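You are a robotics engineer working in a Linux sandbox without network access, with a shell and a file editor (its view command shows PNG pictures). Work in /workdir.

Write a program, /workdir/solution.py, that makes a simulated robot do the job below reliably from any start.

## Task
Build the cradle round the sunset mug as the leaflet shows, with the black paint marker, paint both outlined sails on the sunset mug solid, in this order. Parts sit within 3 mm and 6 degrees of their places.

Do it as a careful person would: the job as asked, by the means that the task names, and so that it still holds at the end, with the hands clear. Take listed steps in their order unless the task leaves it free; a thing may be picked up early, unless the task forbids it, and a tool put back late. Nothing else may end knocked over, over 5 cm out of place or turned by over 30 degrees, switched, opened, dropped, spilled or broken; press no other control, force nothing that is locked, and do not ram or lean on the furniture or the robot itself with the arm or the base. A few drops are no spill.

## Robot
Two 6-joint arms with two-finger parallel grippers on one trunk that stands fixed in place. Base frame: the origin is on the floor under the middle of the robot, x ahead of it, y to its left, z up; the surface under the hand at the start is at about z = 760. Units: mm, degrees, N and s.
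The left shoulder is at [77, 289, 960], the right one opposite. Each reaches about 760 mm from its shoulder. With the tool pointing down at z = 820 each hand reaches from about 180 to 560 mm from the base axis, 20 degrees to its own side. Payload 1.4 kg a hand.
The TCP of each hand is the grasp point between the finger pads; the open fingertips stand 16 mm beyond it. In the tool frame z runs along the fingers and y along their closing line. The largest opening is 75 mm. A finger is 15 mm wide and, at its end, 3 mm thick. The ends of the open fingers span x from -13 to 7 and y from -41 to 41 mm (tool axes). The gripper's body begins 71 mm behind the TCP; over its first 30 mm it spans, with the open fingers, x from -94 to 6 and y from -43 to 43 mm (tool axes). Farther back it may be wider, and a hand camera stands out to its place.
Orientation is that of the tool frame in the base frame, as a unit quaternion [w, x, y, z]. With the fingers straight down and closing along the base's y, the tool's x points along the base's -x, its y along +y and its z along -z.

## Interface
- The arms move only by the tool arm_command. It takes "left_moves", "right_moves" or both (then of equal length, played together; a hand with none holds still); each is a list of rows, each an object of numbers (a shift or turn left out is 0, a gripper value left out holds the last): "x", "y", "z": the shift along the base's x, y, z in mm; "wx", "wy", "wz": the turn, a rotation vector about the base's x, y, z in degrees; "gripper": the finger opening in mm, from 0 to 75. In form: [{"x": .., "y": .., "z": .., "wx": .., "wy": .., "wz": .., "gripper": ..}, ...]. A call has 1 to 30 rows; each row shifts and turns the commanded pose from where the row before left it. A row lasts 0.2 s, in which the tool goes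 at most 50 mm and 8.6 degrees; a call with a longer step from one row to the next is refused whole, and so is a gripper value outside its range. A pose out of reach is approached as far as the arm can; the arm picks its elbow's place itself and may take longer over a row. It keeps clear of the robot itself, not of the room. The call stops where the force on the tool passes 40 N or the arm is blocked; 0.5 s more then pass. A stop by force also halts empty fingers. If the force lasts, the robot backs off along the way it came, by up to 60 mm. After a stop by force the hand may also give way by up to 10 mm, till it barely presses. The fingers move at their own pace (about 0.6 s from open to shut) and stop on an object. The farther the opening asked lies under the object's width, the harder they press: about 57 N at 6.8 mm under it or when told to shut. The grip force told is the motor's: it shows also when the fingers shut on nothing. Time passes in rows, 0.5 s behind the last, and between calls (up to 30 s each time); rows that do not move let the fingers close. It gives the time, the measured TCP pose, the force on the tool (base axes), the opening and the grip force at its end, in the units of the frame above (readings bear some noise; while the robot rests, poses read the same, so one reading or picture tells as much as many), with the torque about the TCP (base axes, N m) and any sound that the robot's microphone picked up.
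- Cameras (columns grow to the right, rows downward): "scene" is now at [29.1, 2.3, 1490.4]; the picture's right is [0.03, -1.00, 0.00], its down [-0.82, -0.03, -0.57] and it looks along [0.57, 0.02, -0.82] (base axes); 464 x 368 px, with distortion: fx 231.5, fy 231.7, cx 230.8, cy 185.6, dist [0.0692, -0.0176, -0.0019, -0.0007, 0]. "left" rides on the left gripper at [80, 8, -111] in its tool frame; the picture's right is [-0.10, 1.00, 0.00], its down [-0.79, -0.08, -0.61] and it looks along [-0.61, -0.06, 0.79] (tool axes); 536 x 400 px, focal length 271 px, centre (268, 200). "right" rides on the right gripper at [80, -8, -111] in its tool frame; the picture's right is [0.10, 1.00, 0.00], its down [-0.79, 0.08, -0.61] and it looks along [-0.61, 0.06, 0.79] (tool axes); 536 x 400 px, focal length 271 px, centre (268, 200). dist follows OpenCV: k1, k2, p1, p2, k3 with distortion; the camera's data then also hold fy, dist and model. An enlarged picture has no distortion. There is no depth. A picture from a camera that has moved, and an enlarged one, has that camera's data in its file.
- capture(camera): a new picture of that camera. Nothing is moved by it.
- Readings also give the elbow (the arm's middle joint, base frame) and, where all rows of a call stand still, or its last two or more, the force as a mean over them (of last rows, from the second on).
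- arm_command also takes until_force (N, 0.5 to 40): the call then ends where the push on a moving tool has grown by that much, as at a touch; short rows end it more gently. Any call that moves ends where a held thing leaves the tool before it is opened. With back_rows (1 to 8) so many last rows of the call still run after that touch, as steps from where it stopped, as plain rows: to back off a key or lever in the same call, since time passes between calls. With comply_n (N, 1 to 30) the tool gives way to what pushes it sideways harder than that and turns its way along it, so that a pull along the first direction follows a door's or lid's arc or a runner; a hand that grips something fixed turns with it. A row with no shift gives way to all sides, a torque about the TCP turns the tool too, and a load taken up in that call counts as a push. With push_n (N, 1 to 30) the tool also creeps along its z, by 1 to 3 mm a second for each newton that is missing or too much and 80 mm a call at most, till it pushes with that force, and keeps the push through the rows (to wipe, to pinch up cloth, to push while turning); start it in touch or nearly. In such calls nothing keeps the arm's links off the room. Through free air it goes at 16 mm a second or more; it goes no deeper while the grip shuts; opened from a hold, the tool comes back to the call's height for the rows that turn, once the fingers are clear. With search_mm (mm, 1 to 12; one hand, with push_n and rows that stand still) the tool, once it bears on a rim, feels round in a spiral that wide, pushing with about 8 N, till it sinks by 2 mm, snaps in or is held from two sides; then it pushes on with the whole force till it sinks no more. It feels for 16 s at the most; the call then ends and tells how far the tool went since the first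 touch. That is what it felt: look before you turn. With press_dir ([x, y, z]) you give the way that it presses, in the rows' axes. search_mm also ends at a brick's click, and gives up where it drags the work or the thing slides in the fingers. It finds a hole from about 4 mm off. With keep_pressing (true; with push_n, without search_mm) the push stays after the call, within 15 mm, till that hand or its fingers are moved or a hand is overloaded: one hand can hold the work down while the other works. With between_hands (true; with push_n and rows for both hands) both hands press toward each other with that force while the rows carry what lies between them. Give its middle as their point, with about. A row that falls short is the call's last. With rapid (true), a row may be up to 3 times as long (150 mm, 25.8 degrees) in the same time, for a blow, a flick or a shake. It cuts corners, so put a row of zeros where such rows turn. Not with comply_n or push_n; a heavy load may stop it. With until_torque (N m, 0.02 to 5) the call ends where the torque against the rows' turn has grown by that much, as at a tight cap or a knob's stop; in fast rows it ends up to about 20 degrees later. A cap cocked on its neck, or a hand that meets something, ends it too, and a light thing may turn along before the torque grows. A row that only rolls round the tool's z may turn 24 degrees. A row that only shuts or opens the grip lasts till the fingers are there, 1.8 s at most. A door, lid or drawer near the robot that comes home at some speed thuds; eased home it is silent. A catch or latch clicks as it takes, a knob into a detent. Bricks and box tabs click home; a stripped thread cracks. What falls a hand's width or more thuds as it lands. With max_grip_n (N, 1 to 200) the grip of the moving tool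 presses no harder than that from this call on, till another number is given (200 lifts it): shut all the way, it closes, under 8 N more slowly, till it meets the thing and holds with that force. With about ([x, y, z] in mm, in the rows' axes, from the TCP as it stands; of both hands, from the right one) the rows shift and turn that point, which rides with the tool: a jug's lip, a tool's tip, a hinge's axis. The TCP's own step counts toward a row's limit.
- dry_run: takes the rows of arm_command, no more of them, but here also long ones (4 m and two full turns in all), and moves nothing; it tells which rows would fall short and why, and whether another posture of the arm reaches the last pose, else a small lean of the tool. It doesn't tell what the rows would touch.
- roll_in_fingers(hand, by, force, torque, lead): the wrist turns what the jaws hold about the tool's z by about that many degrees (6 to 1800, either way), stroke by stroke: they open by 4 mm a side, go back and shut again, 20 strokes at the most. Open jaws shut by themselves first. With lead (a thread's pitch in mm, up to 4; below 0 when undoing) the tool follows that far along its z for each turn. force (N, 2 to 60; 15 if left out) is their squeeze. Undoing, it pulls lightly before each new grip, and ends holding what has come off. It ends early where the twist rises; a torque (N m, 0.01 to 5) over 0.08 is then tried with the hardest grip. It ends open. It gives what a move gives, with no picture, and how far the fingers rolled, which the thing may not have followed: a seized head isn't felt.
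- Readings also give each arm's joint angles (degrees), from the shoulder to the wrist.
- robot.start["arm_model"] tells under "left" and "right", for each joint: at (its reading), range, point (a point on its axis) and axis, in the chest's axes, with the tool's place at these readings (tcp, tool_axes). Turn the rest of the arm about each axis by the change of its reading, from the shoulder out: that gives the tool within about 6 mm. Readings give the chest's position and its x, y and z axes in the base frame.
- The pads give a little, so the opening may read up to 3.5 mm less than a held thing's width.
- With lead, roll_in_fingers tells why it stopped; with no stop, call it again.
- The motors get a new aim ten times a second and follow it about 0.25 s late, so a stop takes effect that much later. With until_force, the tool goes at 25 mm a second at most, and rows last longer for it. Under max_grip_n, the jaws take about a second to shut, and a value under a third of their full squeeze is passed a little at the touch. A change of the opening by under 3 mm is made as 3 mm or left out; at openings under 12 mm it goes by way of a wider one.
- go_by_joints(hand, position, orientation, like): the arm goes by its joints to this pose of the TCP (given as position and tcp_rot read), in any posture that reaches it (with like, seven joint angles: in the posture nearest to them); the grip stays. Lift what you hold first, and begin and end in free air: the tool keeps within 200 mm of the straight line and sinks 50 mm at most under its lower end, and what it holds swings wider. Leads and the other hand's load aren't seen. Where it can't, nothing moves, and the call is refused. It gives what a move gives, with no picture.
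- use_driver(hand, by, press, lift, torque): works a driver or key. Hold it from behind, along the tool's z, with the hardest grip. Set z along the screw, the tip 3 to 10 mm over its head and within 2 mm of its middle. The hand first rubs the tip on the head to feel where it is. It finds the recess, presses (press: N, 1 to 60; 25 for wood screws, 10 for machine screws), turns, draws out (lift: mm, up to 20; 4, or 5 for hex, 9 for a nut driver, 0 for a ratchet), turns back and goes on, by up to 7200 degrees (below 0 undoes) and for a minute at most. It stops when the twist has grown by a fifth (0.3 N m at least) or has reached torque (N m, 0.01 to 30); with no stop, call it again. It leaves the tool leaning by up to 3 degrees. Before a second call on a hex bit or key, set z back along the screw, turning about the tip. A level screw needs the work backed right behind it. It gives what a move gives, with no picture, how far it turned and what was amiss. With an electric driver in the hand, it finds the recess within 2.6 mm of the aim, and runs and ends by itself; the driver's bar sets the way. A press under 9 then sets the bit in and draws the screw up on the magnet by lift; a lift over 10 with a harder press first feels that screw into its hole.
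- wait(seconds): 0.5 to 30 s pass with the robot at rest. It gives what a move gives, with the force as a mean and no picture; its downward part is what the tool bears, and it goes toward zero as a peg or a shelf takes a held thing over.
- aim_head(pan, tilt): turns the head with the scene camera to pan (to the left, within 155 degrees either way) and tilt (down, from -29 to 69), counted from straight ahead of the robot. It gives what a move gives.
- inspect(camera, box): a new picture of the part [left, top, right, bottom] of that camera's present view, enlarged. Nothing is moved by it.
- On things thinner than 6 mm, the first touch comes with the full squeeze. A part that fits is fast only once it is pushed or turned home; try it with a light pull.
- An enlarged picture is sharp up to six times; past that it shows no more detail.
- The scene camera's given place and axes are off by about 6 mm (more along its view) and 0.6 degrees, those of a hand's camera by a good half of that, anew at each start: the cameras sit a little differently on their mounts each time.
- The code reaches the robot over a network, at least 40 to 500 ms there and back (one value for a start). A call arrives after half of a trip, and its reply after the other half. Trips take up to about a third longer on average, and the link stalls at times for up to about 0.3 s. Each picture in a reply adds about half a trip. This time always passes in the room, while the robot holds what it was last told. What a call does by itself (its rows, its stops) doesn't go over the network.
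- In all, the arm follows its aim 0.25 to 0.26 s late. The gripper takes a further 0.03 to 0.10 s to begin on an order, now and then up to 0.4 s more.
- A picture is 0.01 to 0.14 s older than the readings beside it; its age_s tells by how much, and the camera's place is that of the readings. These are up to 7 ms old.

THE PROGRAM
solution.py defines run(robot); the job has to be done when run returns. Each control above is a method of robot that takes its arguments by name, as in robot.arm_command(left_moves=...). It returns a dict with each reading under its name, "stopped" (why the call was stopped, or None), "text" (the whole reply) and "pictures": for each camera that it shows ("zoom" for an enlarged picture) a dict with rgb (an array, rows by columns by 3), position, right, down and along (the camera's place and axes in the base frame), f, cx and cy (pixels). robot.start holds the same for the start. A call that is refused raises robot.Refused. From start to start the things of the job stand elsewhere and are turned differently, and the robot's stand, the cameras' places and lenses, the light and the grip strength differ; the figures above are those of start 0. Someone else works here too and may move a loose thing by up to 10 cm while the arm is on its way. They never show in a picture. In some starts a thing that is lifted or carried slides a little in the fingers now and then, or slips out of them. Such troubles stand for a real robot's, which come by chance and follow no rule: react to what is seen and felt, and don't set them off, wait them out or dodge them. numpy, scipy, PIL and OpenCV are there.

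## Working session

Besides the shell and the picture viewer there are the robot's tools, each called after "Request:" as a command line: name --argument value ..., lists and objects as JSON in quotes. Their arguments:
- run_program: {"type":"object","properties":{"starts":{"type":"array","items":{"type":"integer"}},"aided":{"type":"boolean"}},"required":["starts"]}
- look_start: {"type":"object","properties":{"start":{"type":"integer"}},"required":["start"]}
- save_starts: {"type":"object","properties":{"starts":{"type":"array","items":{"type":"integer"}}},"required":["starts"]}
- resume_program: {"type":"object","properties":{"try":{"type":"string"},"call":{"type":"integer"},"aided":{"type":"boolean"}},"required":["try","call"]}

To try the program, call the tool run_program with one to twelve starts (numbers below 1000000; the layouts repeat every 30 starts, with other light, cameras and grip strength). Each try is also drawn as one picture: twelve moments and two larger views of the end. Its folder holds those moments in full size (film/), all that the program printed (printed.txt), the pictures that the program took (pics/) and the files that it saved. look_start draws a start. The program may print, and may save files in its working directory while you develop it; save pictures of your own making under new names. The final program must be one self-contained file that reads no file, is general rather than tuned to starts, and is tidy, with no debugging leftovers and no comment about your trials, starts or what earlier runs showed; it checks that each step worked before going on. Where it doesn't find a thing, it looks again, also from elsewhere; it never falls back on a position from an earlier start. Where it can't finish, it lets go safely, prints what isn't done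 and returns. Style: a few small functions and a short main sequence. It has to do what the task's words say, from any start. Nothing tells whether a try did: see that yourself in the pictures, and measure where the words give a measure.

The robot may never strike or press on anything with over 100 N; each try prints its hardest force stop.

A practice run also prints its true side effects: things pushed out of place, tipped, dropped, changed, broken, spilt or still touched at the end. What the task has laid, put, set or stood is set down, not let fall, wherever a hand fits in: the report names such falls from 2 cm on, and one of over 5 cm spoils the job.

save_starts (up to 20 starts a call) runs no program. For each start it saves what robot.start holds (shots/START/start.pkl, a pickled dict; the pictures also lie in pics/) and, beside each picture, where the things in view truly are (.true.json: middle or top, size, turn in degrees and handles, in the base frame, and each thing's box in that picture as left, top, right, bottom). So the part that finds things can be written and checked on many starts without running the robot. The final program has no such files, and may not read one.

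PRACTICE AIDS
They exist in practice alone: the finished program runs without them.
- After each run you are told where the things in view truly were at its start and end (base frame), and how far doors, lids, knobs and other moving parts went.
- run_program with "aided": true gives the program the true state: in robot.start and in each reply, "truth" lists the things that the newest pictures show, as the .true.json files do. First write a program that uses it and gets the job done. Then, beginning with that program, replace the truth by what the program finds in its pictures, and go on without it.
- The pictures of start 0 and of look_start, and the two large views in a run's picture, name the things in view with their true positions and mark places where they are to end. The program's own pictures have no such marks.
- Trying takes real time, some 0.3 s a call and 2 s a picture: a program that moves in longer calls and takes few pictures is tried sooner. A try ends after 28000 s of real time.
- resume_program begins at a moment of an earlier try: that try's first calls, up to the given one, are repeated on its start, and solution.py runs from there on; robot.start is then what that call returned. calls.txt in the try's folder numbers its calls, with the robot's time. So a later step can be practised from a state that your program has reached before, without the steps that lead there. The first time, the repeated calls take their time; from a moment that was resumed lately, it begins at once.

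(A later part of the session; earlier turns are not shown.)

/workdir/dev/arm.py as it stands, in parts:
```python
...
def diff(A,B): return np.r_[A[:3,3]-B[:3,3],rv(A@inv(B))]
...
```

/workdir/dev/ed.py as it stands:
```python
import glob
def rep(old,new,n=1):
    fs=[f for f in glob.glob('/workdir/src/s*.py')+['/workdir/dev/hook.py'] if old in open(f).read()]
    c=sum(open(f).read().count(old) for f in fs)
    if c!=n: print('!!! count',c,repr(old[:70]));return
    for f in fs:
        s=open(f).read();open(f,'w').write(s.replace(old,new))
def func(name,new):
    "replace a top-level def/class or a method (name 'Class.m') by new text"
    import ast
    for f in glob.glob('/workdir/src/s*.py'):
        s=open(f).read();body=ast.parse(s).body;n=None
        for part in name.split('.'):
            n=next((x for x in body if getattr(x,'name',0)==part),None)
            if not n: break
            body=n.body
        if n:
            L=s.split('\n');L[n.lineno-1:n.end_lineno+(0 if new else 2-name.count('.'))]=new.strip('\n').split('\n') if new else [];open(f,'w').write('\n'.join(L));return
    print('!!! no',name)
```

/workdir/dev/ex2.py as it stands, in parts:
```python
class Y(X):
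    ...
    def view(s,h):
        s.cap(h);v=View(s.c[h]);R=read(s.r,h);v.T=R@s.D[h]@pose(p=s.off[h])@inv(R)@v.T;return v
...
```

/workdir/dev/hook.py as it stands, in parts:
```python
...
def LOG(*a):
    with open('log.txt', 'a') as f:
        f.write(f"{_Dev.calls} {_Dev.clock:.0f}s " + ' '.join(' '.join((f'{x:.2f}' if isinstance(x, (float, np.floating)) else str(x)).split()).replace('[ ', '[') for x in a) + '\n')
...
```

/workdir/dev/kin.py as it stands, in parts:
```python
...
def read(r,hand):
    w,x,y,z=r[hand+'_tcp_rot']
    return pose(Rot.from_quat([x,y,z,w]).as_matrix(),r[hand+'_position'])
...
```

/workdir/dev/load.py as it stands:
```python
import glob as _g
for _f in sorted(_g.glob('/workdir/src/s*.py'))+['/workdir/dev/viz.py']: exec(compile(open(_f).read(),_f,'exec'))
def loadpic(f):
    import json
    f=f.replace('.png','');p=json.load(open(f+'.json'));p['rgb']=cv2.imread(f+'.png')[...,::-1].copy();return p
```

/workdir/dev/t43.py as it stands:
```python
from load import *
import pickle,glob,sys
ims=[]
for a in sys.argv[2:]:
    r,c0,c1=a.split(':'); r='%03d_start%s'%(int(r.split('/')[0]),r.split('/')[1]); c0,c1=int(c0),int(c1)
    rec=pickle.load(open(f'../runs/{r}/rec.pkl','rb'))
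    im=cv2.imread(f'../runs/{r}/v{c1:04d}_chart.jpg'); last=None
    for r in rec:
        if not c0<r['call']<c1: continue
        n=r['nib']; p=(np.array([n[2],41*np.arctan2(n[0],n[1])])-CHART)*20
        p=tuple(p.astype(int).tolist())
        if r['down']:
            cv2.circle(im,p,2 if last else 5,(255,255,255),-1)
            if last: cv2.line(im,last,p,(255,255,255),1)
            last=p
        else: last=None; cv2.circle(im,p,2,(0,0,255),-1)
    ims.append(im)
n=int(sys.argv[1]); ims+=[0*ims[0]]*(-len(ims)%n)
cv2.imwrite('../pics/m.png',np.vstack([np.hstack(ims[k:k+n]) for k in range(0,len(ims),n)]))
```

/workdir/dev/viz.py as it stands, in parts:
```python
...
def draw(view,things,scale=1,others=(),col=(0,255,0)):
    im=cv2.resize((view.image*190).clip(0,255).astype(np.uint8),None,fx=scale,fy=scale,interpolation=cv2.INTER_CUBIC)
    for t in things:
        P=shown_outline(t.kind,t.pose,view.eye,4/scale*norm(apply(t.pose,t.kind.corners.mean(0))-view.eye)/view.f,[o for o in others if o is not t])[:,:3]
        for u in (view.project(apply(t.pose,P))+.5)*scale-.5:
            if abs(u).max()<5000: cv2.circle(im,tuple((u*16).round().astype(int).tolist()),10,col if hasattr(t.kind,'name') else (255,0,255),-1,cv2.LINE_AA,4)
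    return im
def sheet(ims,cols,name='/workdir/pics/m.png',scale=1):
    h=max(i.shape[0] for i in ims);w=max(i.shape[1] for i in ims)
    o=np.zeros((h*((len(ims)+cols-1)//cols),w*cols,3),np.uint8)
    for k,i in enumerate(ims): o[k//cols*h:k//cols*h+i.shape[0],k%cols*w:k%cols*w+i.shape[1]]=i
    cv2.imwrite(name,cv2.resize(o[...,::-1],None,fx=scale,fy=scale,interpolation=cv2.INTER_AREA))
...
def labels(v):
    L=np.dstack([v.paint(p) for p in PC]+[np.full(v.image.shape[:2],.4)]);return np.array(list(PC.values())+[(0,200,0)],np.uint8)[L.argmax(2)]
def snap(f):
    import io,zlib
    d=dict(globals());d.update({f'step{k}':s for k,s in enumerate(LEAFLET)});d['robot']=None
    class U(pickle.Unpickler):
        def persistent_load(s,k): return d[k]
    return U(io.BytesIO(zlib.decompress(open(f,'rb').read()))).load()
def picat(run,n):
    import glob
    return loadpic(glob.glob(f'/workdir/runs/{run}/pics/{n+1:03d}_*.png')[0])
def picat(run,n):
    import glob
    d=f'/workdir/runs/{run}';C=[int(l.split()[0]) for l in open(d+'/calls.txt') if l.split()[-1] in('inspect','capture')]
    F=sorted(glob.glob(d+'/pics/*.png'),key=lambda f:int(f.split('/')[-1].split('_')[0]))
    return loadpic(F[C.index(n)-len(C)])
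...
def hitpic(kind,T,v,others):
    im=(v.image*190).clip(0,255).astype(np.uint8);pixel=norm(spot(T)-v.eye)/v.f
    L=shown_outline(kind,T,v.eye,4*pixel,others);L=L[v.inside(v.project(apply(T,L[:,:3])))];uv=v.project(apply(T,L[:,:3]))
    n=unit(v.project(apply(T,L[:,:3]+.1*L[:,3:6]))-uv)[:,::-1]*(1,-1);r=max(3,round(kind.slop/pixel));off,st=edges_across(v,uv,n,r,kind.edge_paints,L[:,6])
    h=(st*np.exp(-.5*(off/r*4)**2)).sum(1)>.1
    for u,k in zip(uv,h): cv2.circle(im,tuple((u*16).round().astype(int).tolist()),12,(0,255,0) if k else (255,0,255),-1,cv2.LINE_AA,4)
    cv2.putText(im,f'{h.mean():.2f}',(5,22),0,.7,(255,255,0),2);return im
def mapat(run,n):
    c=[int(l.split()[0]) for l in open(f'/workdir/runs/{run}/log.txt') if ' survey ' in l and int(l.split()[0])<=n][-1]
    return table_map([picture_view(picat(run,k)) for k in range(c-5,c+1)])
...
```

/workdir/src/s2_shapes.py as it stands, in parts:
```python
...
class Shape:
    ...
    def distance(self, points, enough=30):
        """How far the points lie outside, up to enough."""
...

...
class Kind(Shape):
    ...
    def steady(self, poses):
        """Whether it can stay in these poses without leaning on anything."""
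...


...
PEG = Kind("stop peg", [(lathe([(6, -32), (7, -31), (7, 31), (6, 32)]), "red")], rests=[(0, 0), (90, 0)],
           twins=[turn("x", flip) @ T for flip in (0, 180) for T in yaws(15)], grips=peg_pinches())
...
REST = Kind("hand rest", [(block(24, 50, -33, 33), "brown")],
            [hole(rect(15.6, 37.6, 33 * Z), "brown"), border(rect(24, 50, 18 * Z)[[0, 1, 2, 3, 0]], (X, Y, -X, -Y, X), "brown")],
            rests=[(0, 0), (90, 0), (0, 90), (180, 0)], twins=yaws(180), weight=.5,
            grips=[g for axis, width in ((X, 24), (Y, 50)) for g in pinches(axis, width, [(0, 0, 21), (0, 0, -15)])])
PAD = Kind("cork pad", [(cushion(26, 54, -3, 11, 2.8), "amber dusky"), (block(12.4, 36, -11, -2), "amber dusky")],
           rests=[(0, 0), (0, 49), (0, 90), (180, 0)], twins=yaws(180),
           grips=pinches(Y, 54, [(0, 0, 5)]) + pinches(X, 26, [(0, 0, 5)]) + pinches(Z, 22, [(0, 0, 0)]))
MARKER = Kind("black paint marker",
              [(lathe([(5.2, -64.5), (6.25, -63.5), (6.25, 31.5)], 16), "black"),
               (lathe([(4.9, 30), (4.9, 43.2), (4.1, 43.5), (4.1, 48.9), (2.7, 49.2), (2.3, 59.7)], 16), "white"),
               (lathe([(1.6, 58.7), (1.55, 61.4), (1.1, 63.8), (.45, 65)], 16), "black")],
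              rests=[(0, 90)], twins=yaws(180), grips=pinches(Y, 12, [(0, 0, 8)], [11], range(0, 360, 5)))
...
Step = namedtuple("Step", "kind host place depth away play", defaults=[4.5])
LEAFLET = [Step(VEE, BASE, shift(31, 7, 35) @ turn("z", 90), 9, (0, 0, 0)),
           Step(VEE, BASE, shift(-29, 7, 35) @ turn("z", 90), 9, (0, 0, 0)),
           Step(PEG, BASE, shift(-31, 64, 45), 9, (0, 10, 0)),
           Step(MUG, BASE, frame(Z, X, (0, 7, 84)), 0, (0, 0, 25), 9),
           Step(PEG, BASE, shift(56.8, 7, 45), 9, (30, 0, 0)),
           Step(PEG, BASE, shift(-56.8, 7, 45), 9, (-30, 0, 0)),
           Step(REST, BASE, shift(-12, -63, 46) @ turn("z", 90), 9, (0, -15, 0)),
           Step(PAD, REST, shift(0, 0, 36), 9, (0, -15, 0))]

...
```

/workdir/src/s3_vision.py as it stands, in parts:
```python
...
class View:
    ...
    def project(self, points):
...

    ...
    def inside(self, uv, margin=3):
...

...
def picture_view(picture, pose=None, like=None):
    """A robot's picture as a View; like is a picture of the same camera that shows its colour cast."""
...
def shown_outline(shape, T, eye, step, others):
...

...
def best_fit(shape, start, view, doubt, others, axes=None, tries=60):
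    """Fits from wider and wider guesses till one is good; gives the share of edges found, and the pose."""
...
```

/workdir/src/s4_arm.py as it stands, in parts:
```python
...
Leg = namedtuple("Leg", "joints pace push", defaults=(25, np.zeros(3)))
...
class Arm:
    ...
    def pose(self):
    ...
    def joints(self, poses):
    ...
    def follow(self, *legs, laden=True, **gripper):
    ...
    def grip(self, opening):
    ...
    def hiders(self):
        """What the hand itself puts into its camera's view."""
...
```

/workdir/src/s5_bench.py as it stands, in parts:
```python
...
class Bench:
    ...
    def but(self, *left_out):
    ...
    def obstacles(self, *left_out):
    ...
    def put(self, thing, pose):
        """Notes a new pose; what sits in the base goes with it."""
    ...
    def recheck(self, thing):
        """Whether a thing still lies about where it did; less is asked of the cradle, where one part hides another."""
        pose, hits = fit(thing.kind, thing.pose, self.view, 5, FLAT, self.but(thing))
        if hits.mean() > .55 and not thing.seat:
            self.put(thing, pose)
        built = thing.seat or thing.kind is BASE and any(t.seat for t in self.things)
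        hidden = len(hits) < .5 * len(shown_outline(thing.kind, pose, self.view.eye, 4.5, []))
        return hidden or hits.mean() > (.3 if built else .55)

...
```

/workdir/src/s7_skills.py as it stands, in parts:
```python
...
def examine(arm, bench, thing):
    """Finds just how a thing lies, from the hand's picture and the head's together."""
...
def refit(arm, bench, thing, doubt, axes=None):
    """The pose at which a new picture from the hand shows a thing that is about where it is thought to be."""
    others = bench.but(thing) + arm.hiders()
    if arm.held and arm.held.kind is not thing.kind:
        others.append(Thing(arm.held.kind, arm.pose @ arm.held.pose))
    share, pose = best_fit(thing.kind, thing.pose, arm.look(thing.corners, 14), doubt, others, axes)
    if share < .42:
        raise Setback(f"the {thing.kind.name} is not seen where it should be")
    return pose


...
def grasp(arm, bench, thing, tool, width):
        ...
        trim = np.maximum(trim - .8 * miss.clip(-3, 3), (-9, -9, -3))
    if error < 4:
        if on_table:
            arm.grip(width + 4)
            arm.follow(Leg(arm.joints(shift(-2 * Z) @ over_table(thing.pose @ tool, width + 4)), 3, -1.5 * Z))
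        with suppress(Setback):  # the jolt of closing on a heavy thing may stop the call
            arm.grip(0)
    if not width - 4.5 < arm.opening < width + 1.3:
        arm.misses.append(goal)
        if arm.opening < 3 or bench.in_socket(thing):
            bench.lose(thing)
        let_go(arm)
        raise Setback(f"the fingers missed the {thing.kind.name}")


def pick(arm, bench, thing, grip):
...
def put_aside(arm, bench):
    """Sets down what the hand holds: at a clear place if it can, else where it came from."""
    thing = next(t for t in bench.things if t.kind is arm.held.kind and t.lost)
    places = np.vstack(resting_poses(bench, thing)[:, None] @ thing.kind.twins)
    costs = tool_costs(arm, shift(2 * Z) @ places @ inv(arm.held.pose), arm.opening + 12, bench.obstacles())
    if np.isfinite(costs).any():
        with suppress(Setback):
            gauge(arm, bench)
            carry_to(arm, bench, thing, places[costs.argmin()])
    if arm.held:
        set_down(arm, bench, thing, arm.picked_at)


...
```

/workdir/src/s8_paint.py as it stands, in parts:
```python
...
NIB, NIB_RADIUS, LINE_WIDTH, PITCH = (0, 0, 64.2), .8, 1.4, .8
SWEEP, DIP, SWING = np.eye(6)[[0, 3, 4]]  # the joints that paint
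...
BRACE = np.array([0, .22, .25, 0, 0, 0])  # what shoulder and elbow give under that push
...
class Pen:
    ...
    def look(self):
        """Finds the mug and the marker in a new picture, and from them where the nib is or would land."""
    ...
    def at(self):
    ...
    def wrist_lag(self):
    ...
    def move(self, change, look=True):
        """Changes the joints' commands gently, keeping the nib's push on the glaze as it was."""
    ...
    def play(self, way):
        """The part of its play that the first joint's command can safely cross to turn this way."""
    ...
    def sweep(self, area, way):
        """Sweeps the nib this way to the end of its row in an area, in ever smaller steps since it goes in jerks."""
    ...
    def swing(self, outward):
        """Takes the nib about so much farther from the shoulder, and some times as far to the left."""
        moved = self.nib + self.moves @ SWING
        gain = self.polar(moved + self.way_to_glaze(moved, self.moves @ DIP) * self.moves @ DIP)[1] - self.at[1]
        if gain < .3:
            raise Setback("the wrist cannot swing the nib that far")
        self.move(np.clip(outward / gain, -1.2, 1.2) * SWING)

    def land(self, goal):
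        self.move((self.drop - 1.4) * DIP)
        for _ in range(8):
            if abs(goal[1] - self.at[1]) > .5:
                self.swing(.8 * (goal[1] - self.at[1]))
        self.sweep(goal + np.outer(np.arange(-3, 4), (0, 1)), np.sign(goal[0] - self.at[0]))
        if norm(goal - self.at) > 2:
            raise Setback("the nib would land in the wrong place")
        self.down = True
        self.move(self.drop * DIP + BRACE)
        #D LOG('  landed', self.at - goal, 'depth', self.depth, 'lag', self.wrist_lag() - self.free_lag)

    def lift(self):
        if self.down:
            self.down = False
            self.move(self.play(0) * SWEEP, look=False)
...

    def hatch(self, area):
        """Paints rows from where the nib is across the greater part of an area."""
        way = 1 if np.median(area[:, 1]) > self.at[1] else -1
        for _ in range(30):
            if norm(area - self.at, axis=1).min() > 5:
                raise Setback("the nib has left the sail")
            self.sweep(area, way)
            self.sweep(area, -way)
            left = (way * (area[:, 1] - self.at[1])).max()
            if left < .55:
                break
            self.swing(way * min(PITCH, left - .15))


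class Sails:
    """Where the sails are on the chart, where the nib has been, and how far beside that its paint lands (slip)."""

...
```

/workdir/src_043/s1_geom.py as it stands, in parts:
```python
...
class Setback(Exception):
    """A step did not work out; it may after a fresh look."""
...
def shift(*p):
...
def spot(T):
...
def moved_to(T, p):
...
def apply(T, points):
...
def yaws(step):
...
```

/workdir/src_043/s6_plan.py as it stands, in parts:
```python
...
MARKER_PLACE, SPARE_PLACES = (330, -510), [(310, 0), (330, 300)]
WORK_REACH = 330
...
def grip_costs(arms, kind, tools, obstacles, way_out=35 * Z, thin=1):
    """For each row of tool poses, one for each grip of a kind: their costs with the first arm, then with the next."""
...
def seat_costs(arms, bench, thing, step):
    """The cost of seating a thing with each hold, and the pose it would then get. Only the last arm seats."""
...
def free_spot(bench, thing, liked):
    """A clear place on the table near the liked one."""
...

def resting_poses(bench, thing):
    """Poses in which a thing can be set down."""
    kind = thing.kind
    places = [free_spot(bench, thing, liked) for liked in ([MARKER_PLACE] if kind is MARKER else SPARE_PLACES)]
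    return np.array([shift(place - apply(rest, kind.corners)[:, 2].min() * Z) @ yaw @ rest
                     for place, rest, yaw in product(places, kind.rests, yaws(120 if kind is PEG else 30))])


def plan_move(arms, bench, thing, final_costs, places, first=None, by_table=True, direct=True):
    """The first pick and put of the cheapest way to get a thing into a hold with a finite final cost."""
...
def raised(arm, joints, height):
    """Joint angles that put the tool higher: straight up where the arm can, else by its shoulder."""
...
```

View /workdir/pics/m.png

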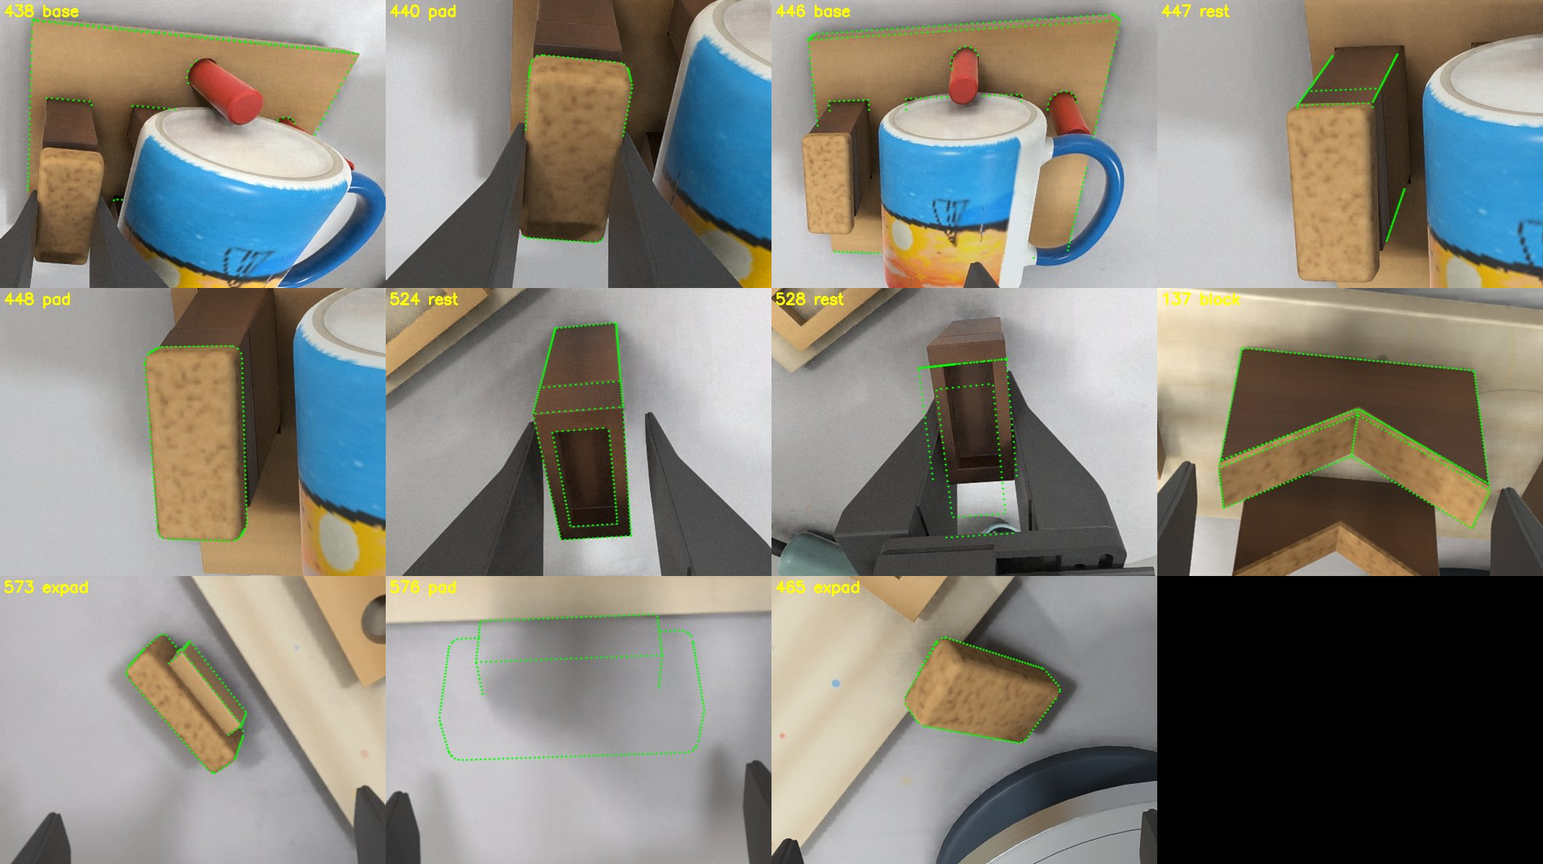

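```bash
cd /workdir/dev; cat > t57.py <<'E'
exec(open('load.py').read())
run='044_start81';n=465
arms,b,c,(arm,t)=snap(f'../runs/{run}/snap{n:04d}e.pkl');b.view=mapat(run,n);near=picture_view(picat(run,n),arm.pose@arm.camera,arm.lens);arm.look=lambda *a:near
view_from_above=lambda *a,**k:None
examine(arm,b,t);print(arm.side,spot(t.pose),t.pose[:3,:3])
tools=(t.pose@PAD.twins)[:,None]@PAD.grips.pick
for name,obs in (('none',[]),('things',b.but(t)),('clutter',b.clutter),('all',b.obstacles(t))):
    c=grip_costs(arms,PAD,tools,obs);print(name,[np.isfinite(h).sum() for h in np.hsplit(c,2)],c.min())
for k in b.clutter: print(k.kind.low.round(),k.kind.high.round(),k.kind.distance(t.corners).min().round(1)) if k.kind.distance(t.corners).min()<30 else 0
u=b.view.project(spot(t.pose)).astype(int)
ims=[draw(b.view,b.but()+b.clutter,2)[max(0,u[1]*2-400):u[1]*2+160,u[0]*2-330:u[0]*2+330]]
run='044_start70'
arms,b,c,(arm,t)=snap(f'../runs/{run}/snap0521e.pkl');b.view=mapat(run,521);near=picture_view(picat(run,521),arm.pose@arm.camera,arm.lens);arm.look=lambda *a:near
examine(arm,b,t);plan=plan_move(arms,b,t,*seat_costs(arms,b,t,LEAFLET[6]),first=arm);print(spot(plan.grip.pick))
p1,p2=picat(run,521),picat(run,528);arm.reading=picture_view(p2).pose@inv(picture_view(p1).pose)@arm.reading;arm.opening=23
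v=picture_view(p2,arm.pose@arm.camera,arm.lens);T=arm.pose@inv(plan.grip.hold)
ims+=[hitpic(REST,T,v,arm.hiders()),labels(v)]
sheet(ims,3,scale=.8)
E
python t57.py
```

```text
left [514.49 247.43 777.7 ] [[-0.11 -0.9   0.43]
 [ 0.99 -0.1   0.05]
 [ 0.    0.43  0.9 ]]
none [np.int64(68), np.int64(4)] 0.07943941729594582
things [np.int64(36), np.int64(0)] 0.31659288538033087
clutter [np.int64(38), np.int64(4)] 2.3433931502607392
all [np.int64(6), np.int64(0)] 2.3433931502607392
[547. 107. 760.] [769. 330. 777.] 15.4
[530.  94. 760.] [748. 328. 830.] 15.6
[  0.   0. -10.]
```

View /workdir/pics/m.png

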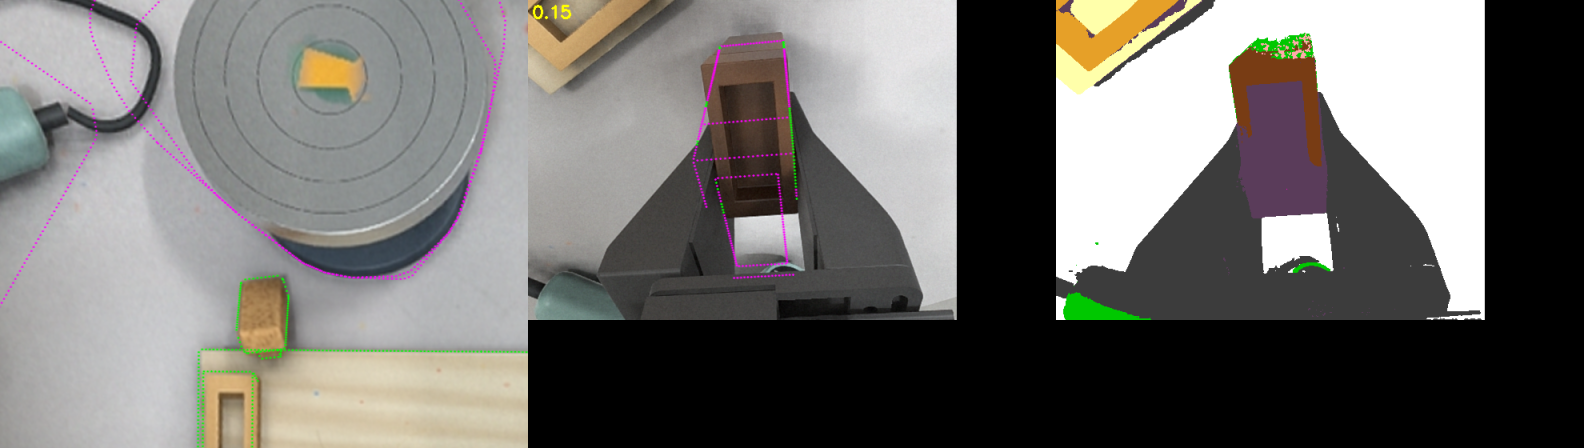

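```bash
cd /workdir/dev; cat fin; ./fin 044 | cut -c1-420
```

```text
#!/bin/bash
# fin run : last chart of each start + paint log digest
fs=""
for d in /workdir/runs/$1_*; do f=$(ls $d/v*chart.jpg 2>/dev/null | tail -1); fs="$fs $f"; echo "$(basename $d): $(grep -E ' bare|landed|SETBACK' $d/log.txt | sed -E 's/^([0-9]+) [0-9]+s +/\1 /; s/ slip.*//; s/ lag.*//; s/landed/L/; s/bare/B/; s/depth/d/; s/SETBACK the/!!/' | cut -c1-50 | tr '\n' ';')"; done
python3 /workdir/dev/mont.py ${2:-2} ${3:-.8} $fs
044_start60: 448 !! cork pad does not sit right;462 !! cork pad does not sit right;540 L [-0.6 1.5] d 0.92;544 !! nib has left the sail;551 B [0.981, 0.999];571 L [0.5 0. ] d 0.60;760 B [0.058, 0.992];770 L [0.1 2.2] d 1.65;827 B [0.057, 0.548];855 L [-0.1 -1.4] d 1.08;992 B [0.057, 0.0];1000 L [0.5 0.6] d 0.83;1053 B [0.029, 0.0];
044_start64: 576 !! cork pad is not seen where it should be;754 L [0.5 -0.8] d 0.21;783 B [0.797, 0.999];799 L [-0.6 0.2] d 0.15;1056 B [0.011, 0.999];1080 L [0.2 -0.3] d 1.10;1227 B [0.007, 0.162];1255 L [-0.5 -1.2] d 0.80;1408 B [0.014, 0.034];
044_start65: 719 L [-0.6 0.5] d -0.43;786 B [0.763, 0.999];796 L [-1.4 1.5] d 0.35;985 B [0.059, 0.987];993 L [0.5 1.3] d 1.13;1058 B [0.052, 0.317];1072 L [-1.7 0.4] d 0.91;1127 B [0.058, 0.002];1137 L [-0.3 -0.6] d 0.33;1196 B [0.05, 0.0];
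044_start67: 693 L [0.9 0.1] d -0.11;738 B [0.778, 0.999];748 L [-1. 1.4] d 0.77;1047 B [0.074, 0.994];1071 L [1. 1.3] d 1.26;1174 B [0.079, 0.035];1192 L [0.1 0.9] d 0.68;1223 B [0.038, 0.029];
044_start70: 528 !! hand rest is not seen where it should be;529 !! hand rest is not seen where it should be;774 L [-0.6 -0.2] d 0.32;813 B [0.828, 0.999];845 L [1.6 -0.6] d 0.48;1028 B [0.143, 0.989];1050 L [0.2 0.6] d 1.58;1129 B [0.137, 0.398];1167 L [1.1 -2.6] d 1.21;1242 B [0.117, 0.044];1280 L [1.1 -1.1] d 0.16;1339 B [0.036, 0.041];1367 L [0.5 1. ] d 1.89;1406 B [0.016, 0.042];1434 L [-0.1 -1.3] d 0.96;1551 B 
044_start80: 145 !! fingers missed the vee block;642 L [-0.3 -0.9] d -0.35;681 B [0.862, 0.999];691 L [0. 0.8] d -0.36;934 B [0.025, 0.981];942 L [0.3 1.2] d 0.65;1069 B [0.031, 0.086];1095 L [0. -0.7] d 0.38;1294 B [0.022, 0.043];1318 L [0.2 -0.5] d 0.01;1363 B [0.03, 0.029];1375 L [-1.4 0.4] d -0.07;1492 B [0.014, 0.031];
044_start81: 465 SETBACK no way to take hold of the cork pad;475 SETBACK no way to take hold of the cork pad;485 SETBACK no way to take hold of the cork pad;495 SETBACK no way to take hold of the cork pad;505 SETBACK no way to take hold of the cork pad;515 SETBACK no way to take hold of the cork pad;525 SETBACK no way to take hold of the cork pad;535 SETBACK no way to take hold of the cork pad;545 SETBACK no way to t
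044_start86: 366 !! cradle base is not seen where it should be;384 !! cradle base is not seen where it should be;386 !! sunset mug is not where it was;395 SETBACK no sunset mug in sight;402 SETBACK no sunset mug in sight;409 SETBACK no sunset mug in sight;416 SETBACK no sunset mug in sight;423 SETBACK no sunset mug in sight;430 SETBACK no sunset mug in sight;437 SETBACK no sunset mug in sight;444 SETBACK no sunset mu
```

View /workdir/pics/m.png

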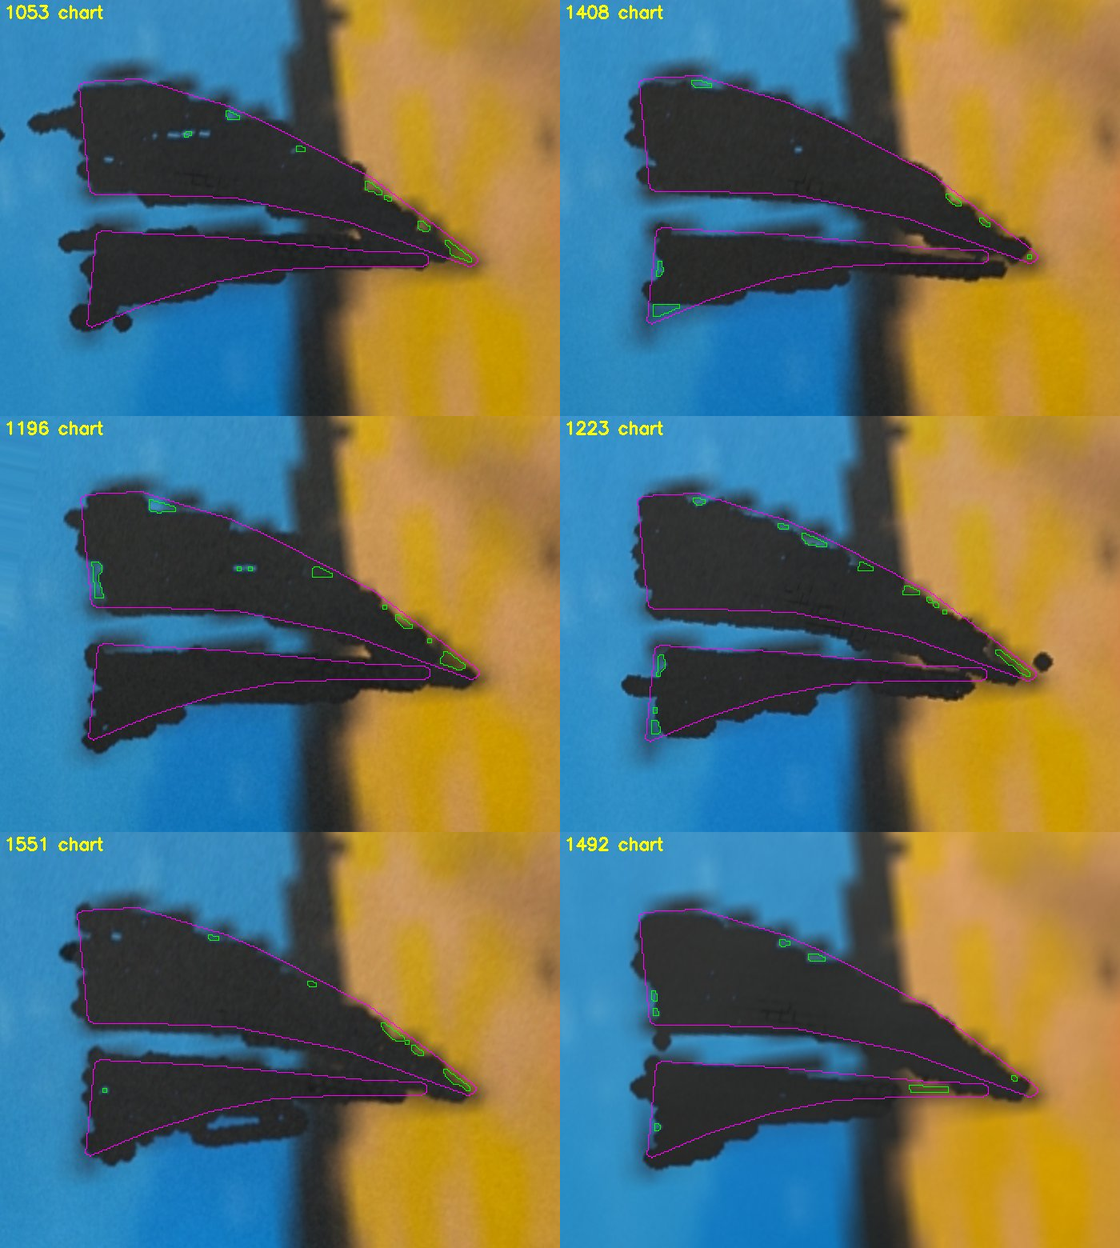

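```bash
cd /workdir/dev; python t43.py 2 44/60:500:551 44/70:1129:1242 44/67:738:1047 44/67:1047:1174; cat > t60.py <<'E'
exec(open('load.py').read())
import sys,glob
for d in sorted(glob.glob('../runs/04[34]_*/rec.pkl')):
    rec=pickle.load(open(d,'rb'));R=[]
    for a,b in zip(rec,rec[1:]):
        dq=b['command']-a['command']
        if a['down'] and b['down'] and abs(dq[4])<.02 and abs(dq[0])>.02:
            pa,pb=(apply(a['seen'],r['nib'])[:2]-(60,-300) for r in (a,b))
            R.append((330*(np.arctan2(*pb[::-1])-np.arctan2(*pa[::-1])),norm(pb)-norm(pa),b['depth']-a['depth']))
    R=np.array(R);R=R[abs(R[:,0])>1.5];A=np.c_[R[:,0],np.sign(R[:,0]),np.ones(len(R))]
    print(d[8:19],len(R),np.linalg.lstsq(A,R[:,1:],rcond=None)[0].T.round(3).tolist(),'rms',(R[:,1]-A@np.linalg.lstsq(A,R[:,1],rcond=None)[0]).std().round(2))
def show(run,c0,c1):
    for r in pickle.load(open(f'../runs/{run}/rec.pkl','rb')):
        if c0<=r['call']<=c1: n=r['nib'];print(r['call'],'D' if r['down'] else '-',np.array([n[2],41*np.arctan2(n[0],n[1])]).round(1),r['command'][[0,3,4]].round(2),(r['command']-r['q'])[[0,3,4]].round(1),'d%.1f'%r['depth'],'drop%.1f'%r['drop'])
show('044_start60',526,545);show('044_start70',1157,1177)
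E
python t60.py
```

```text
043_start53 78 [[-0.011, -0.039, -0.11], [0.02, -0.006, -0.029]] rms 0.2
043_start59 110 [[-0.026, -0.06, -0.06], [0.022, -0.058, -0.027]] rms 0.25
044_start60 75 [[0.042, -0.038, -0.055], [0.01, 0.044, -0.015]] rms 0.3
044_start64 93 [[-0.014, 0.007, -0.031], [0.011, 0.007, 0.01]] rms 0.23
044_start65 64 [[0.01, 0.018, -0.105], [-0.003, 0.027, -0.018]] rms 0.26
044_start67 72 [[-0.04, 0.026, -0.121], [-0.008, 0.053, -0.03]] rms 0.23
044_start70 75 [[-0.004, -0.008, -0.072], [-0.008, 0.104, -0.034]] rms 0.28
044_start80 93 [[0.01, 0.03, -0.105], [0.016, 0.049, -0.056]] rms 0.23
526 - [-18.6  25.7] [ 5.61 20.04  9.57] [ 0.2 -0.4  0.1] d0.0 drop7.3
529 - [-10.3  -3.9] [7.04 9.67 8.15] [-0.1 -0.1  0.2] d0.0 drop3.9
531 - [-10.4  -3.8] [7.04 9.67 8.15] [-0.1 -0.1  0.2] d0.0 drop3.9
534 - [-14.1  -7.1] [6.21 8.86 7.95] [ 0.2 -0.2 -0.4] d0.0 drop3.9
536 - [-14.   -7.5] [ 6.23 11.39  7.94] [ 0.   0.2 -0.1] d0.0 drop1.9
538 - [-15.7  -6.9] [ 6.22 11.41  7.09] [ 0.1  0.3 -0.5] d0.0 drop2.0
540 D [-16.2  -8.2] [ 6.23 13.85  7.08] [ 0.1  1.  -0.3] d0.9 drop-0.0
542 D [-19.3  -8.1] [ 6.21 13.54  5.9 ] [ 0.2  0.4 -0.7] d1.3 drop-0.0
544 D [-25.4  -5.8] [ 6.22 13.88  4.76] [ 0.3  0.7 -0.4] d0.8 drop0.0
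1157 - [-18.6   2.4] [15.65 10.73 -1.5 ] [ 0.2 -0.1 -0.1] d1.0 drop3.0
1159 - [-17.4   2.7] [15.99 10.72 -1.49] [ 0.2 -0.   0.1] d1.0 drop3.0
1161 - [-17.5   2.6] [16.32 10.74 -1.49] [ 0.6 -0.1 -0.1] d1.0 drop3.0
1163 - [-14.9   2.9] [16.65 10.73 -1.48] [ 0.4 -0.1 -0.1] d1.0 drop3.1
1165 - [-13.9   2.9] [16.77 10.73 -1.5 ] [0.2 0.  0.1] d1.0 drop3.1
1167 D [-12.7   4.3] [16.77 14.77 -1.49] [ 0.2  0.4 -0.1] d1.2 drop-0.0
1169 D [-12.7   4.5] [16.75 15.34 -1.03] [-0.   1.1  0.4] d1.1 drop0.0
1171 D [-12.2   4.3] [16.77 15.26 -0.62] [0.  1.  0.6] d0.9 drop-0.0
1173 D [-11.8   4.4] [16.78 15.28 -0.18] [0.2 1.  0.8] d0.8 drop0.0
1175 D [-11.7   4.5] [16.75 15.27  0.28] [-0.1  1.   1.4] d0.7 drop0.0
1177 D [-11.4   4.4] [16.75 15.28  0.71] [0.1 0.9 1.4] d0.4 drop0.0
```

View /workdir/pics/m.png

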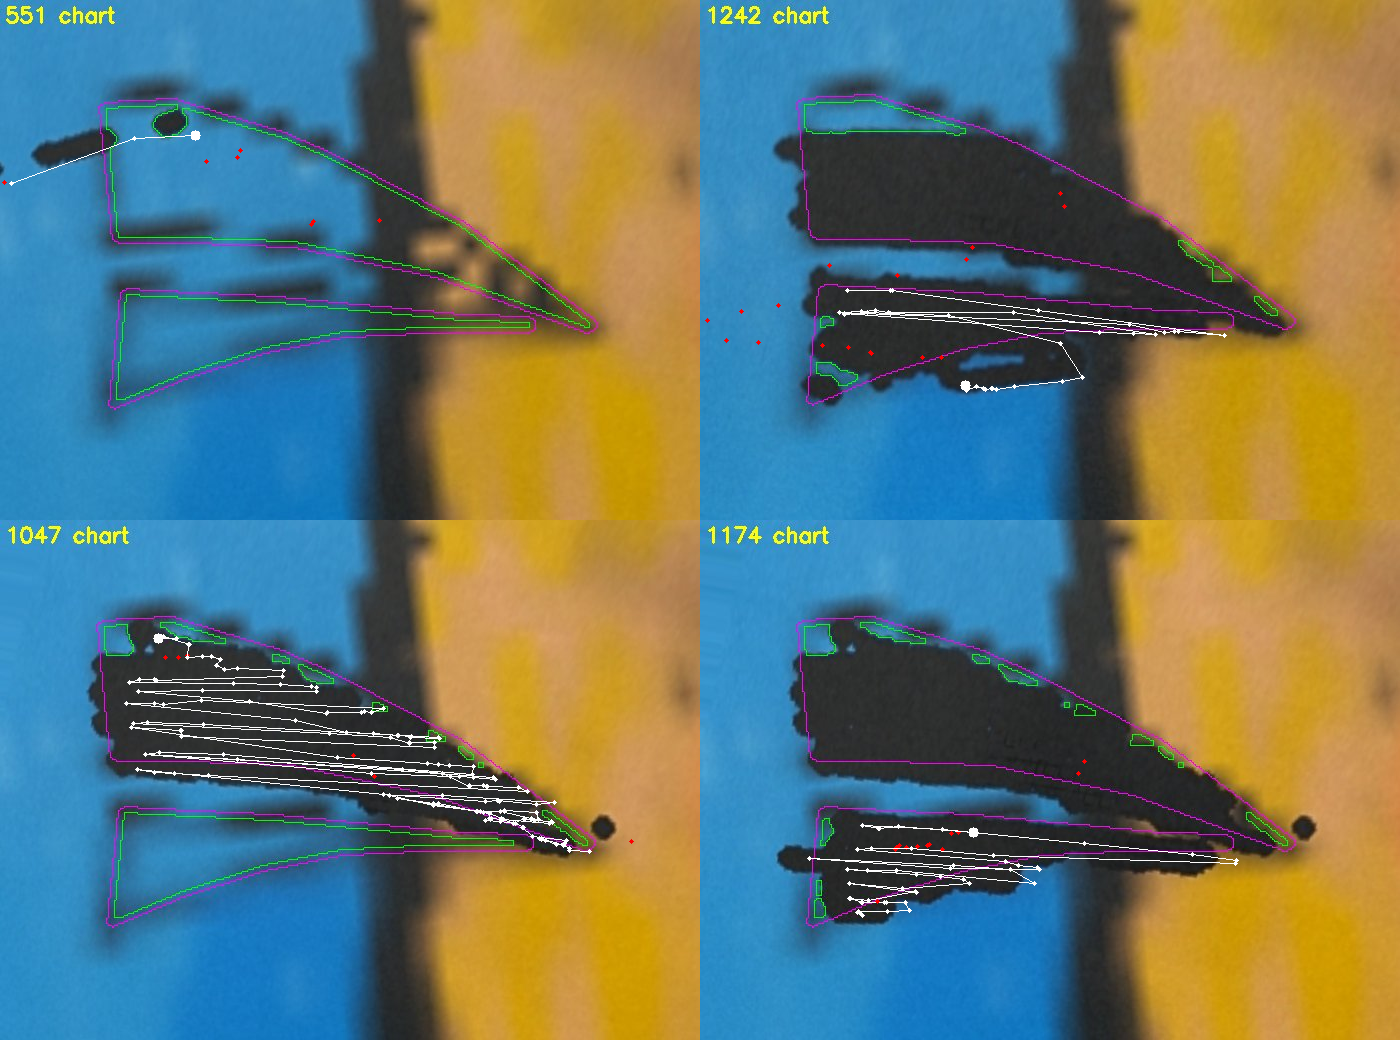

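```bash
cd /workdir/dev; cp -r ../src ../src_044; cat > /tmp/e.py <<'E'
from ed import *
func('Pen.sweep','''    def sweep(self, to_go):
        """Sweeps the nib as far as to_go() tells, in ever smaller steps since it goes in jerks."""
        way = np.sign(to_go())
        for _ in range(20):
            if way * to_go() < .9:
                break
            step = np.clip(way * to_go() - 2, .6, len(self.path) + 2)
            self.move((self.play(way) + way * np.degrees(step / WORK_REACH)) * SWEEP)

    def row(self, area, outward=0):
        """How far beside the nib its row in an area begins and ends, or the row so much farther out."""
        off = abs(area[:, 1] - self.at[1] - outward)
        row = np.sort(area[off < off.min() + .15, 0]) - self.at[0]
        return min(np.split(row, 1 + np.flatnonzero(np.diff(row) > 10)), key=lambda part: abs(part).min())[[0, -1]]
''')
func('Pen.land','''    def land(self, goal):
        self.move((self.drop - 1.4) * DIP)
        for _ in range(12):
            if abs(goal[1] - self.at[1]) > .6:
                self.swing(.8 * (goal[1] - self.at[1]))
            elif abs(goal[0] - self.at[0]) > 1.4:
                self.sweep(lambda: goal[0] - self.at[0])
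        if norm(goal - self.at) > 2:
            raise Setback("the nib would land in the wrong place")
        self.down = True
        self.move(self.drop * DIP + BRACE)
        #D LOG('  landed', self.at - goal, 'depth', self.depth, 'lag', self.wrist_lag() - self.free_lag)
        if goal[1] - self.at[1] > 1.7:
            raise Setback("the nib has landed short")
''')
func('Pen.hatch','''    def hatch(self, area):
        """Paints rows from where the nib is across the greater part of an area."""
        way = 1 if np.median(area[:, 1]) > self.at[1] else -1
        for _ in range(30):
            if norm(area - self.at, axis=1).min() > 5:
                raise Setback("the nib has left the sail")
            if abs(area[:, 1] - self.at[1]).min() < .6:
                for side in (way, -way):
                    self.sweep(lambda: side * max(0, *side * self.row(area)))
            left = (way * (area[:, 1] - self.at[1])).max()
            if left < .55:
                break
            step = way * min(PITCH, left - .15)
            self.sweep(lambda: np.clip(0, *self.row(area, step) - 1.5 * way))  # so that the swing ends in the area
            self.swing(step)
''')
rep('np.clip(outward / gain, -1.2, 1.2)','np.clip(outward / gain, -1, 1)')
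rep('''    share, pose = best_fit(thing.kind, thing.pose, arm.look(thing.corners, 14), doubt, others, axes)
''','''    view = arm.look(thing.corners, 14)
    outline = shown_outline(thing.kind, thing.pose, view.eye, 1, others)[:, :3]
    if arm.held and view.inside(view.project(apply(thing.pose, outline))).sum() < thing.kind.radius / 2:
        return thing.pose  # too little of it shows from here
    share, pose = best_fit(thing.kind, thing.pose, view, doubt, others, axes)
''')
rep('''    thing = next(t for t in bench.things if t.kind is arm.held.kind and t.lost)
''','''    thing = next(t for t in bench.things if t.kind is arm.held.kind and t.lost)
    arm.follow(Leg(raised(arm, arm.joints(arm.pose), 25), 4))
''')
rep('"""Sets down what the hand holds: at a clear place if it can, else where it came from."""','"""Lifts what the hand holds out of any seat and sets it down: at a clear place if it can, else where it came from."""')
rep('hidden = len(hits) < .5 * len(shown_outline(thing.kind, pose, self.view.eye, 4.5, []))','hidden = len(hits) < min(40, .5 * len(shown_outline(thing.kind, pose, self.view.eye, 4.5, [])))')
rep('Step(PAD, REST, shift(0, 0, 36), 9,','Step(PAD, REST, shift(0, 0, 36), 8,')
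func('resting_poses','''def resting_poses(bench, thing):
    """Poses in which a thing can be set down; the flat pad also tilted as it is."""
    kind = thing.kind
    places = [free_spot(bench, thing, liked) for liked in ([MARKER_PLACE] if kind is MARKER else SPARE_PLACES)]
    rests = kind.rests + [moved_to(thing.pose, 0)] * (kind is PAD and not kind.steady(thing.pose))
    return np.array([shift(place - apply(rest, kind.corners)[:, 2].min() * Z) @ yaw @ rest
                     for place, rest, yaw in product(places, rests, yaws(120 if kind is PEG else 30))])
''')
rep('''        arm.misses.append(goal)
''','''        #D LOG('   opening', arm.opening, 'of', width, 'error', error)
        arm.misses.append(goal)
''')
E
PYTHONPATH=. python /tmp/e.py; cat > t57.py <<'E'
exec(open('load.py').read())
run='044_start81'
view_from_above=lambda *a,**k:None
for n in (465,475,485):
    arms,b,c,(arm,t)=snap(f'../runs/{run}/snap{n:04d}e.pkl');b.view=mapat(run,n);near=picture_view(picat(run,n),arm.pose@arm.camera,arm.lens);arm.look=lambda *a:near
    examine(arm,b,t)
    tools=(t.pose@PAD.twins)[:,None]@PAD.grips.pick
    c=grip_costs(arms[:1],PAD,tools,b.obstacles(t))
    if n==465:
        for i,k in zip(*np.nonzero(np.isfinite(c))): print(c[i,k].round(1),PAD.grips.width[k],tools[i,k][:3,2],PAD.grips.pick[k][:3,2])
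    p=plan_move(arms,b,t,*seat_costs(arms,b,t,LEAFLET[7]),first=arm);print(p.cost,p.arm.side,p.put[2,:3],spot(p.put))
E
python t57.py
```

```text
3.1 26 [ 0.7   0.08 -0.71] [ 0.   -0.94 -0.34]
2.4 26 [ 0.7   0.08 -0.71] [ 0.   -0.94 -0.34]
2.3 26 [ 0.7   0.08 -0.71] [ 0.   -0.94 -0.34]
3.1 26 [ 0.7   0.08 -0.71] [ 0.    0.94 -0.34]
2.4 26 [ 0.7   0.08 -0.71] [ 0.    0.94 -0.34]
2.3 26 [ 0.7   0.08 -0.71] [ 0.    0.94 -0.34]
11.67054965877359 left [0.   0.43 0.9 ] [290.     0.   777.68]
11.56736286623067 left [0.01 0.43 0.9 ] [290.    0.  777.7]
11.566261582577509 left [0.01 0.43 0.9 ] [290.     0.   777.67]
```

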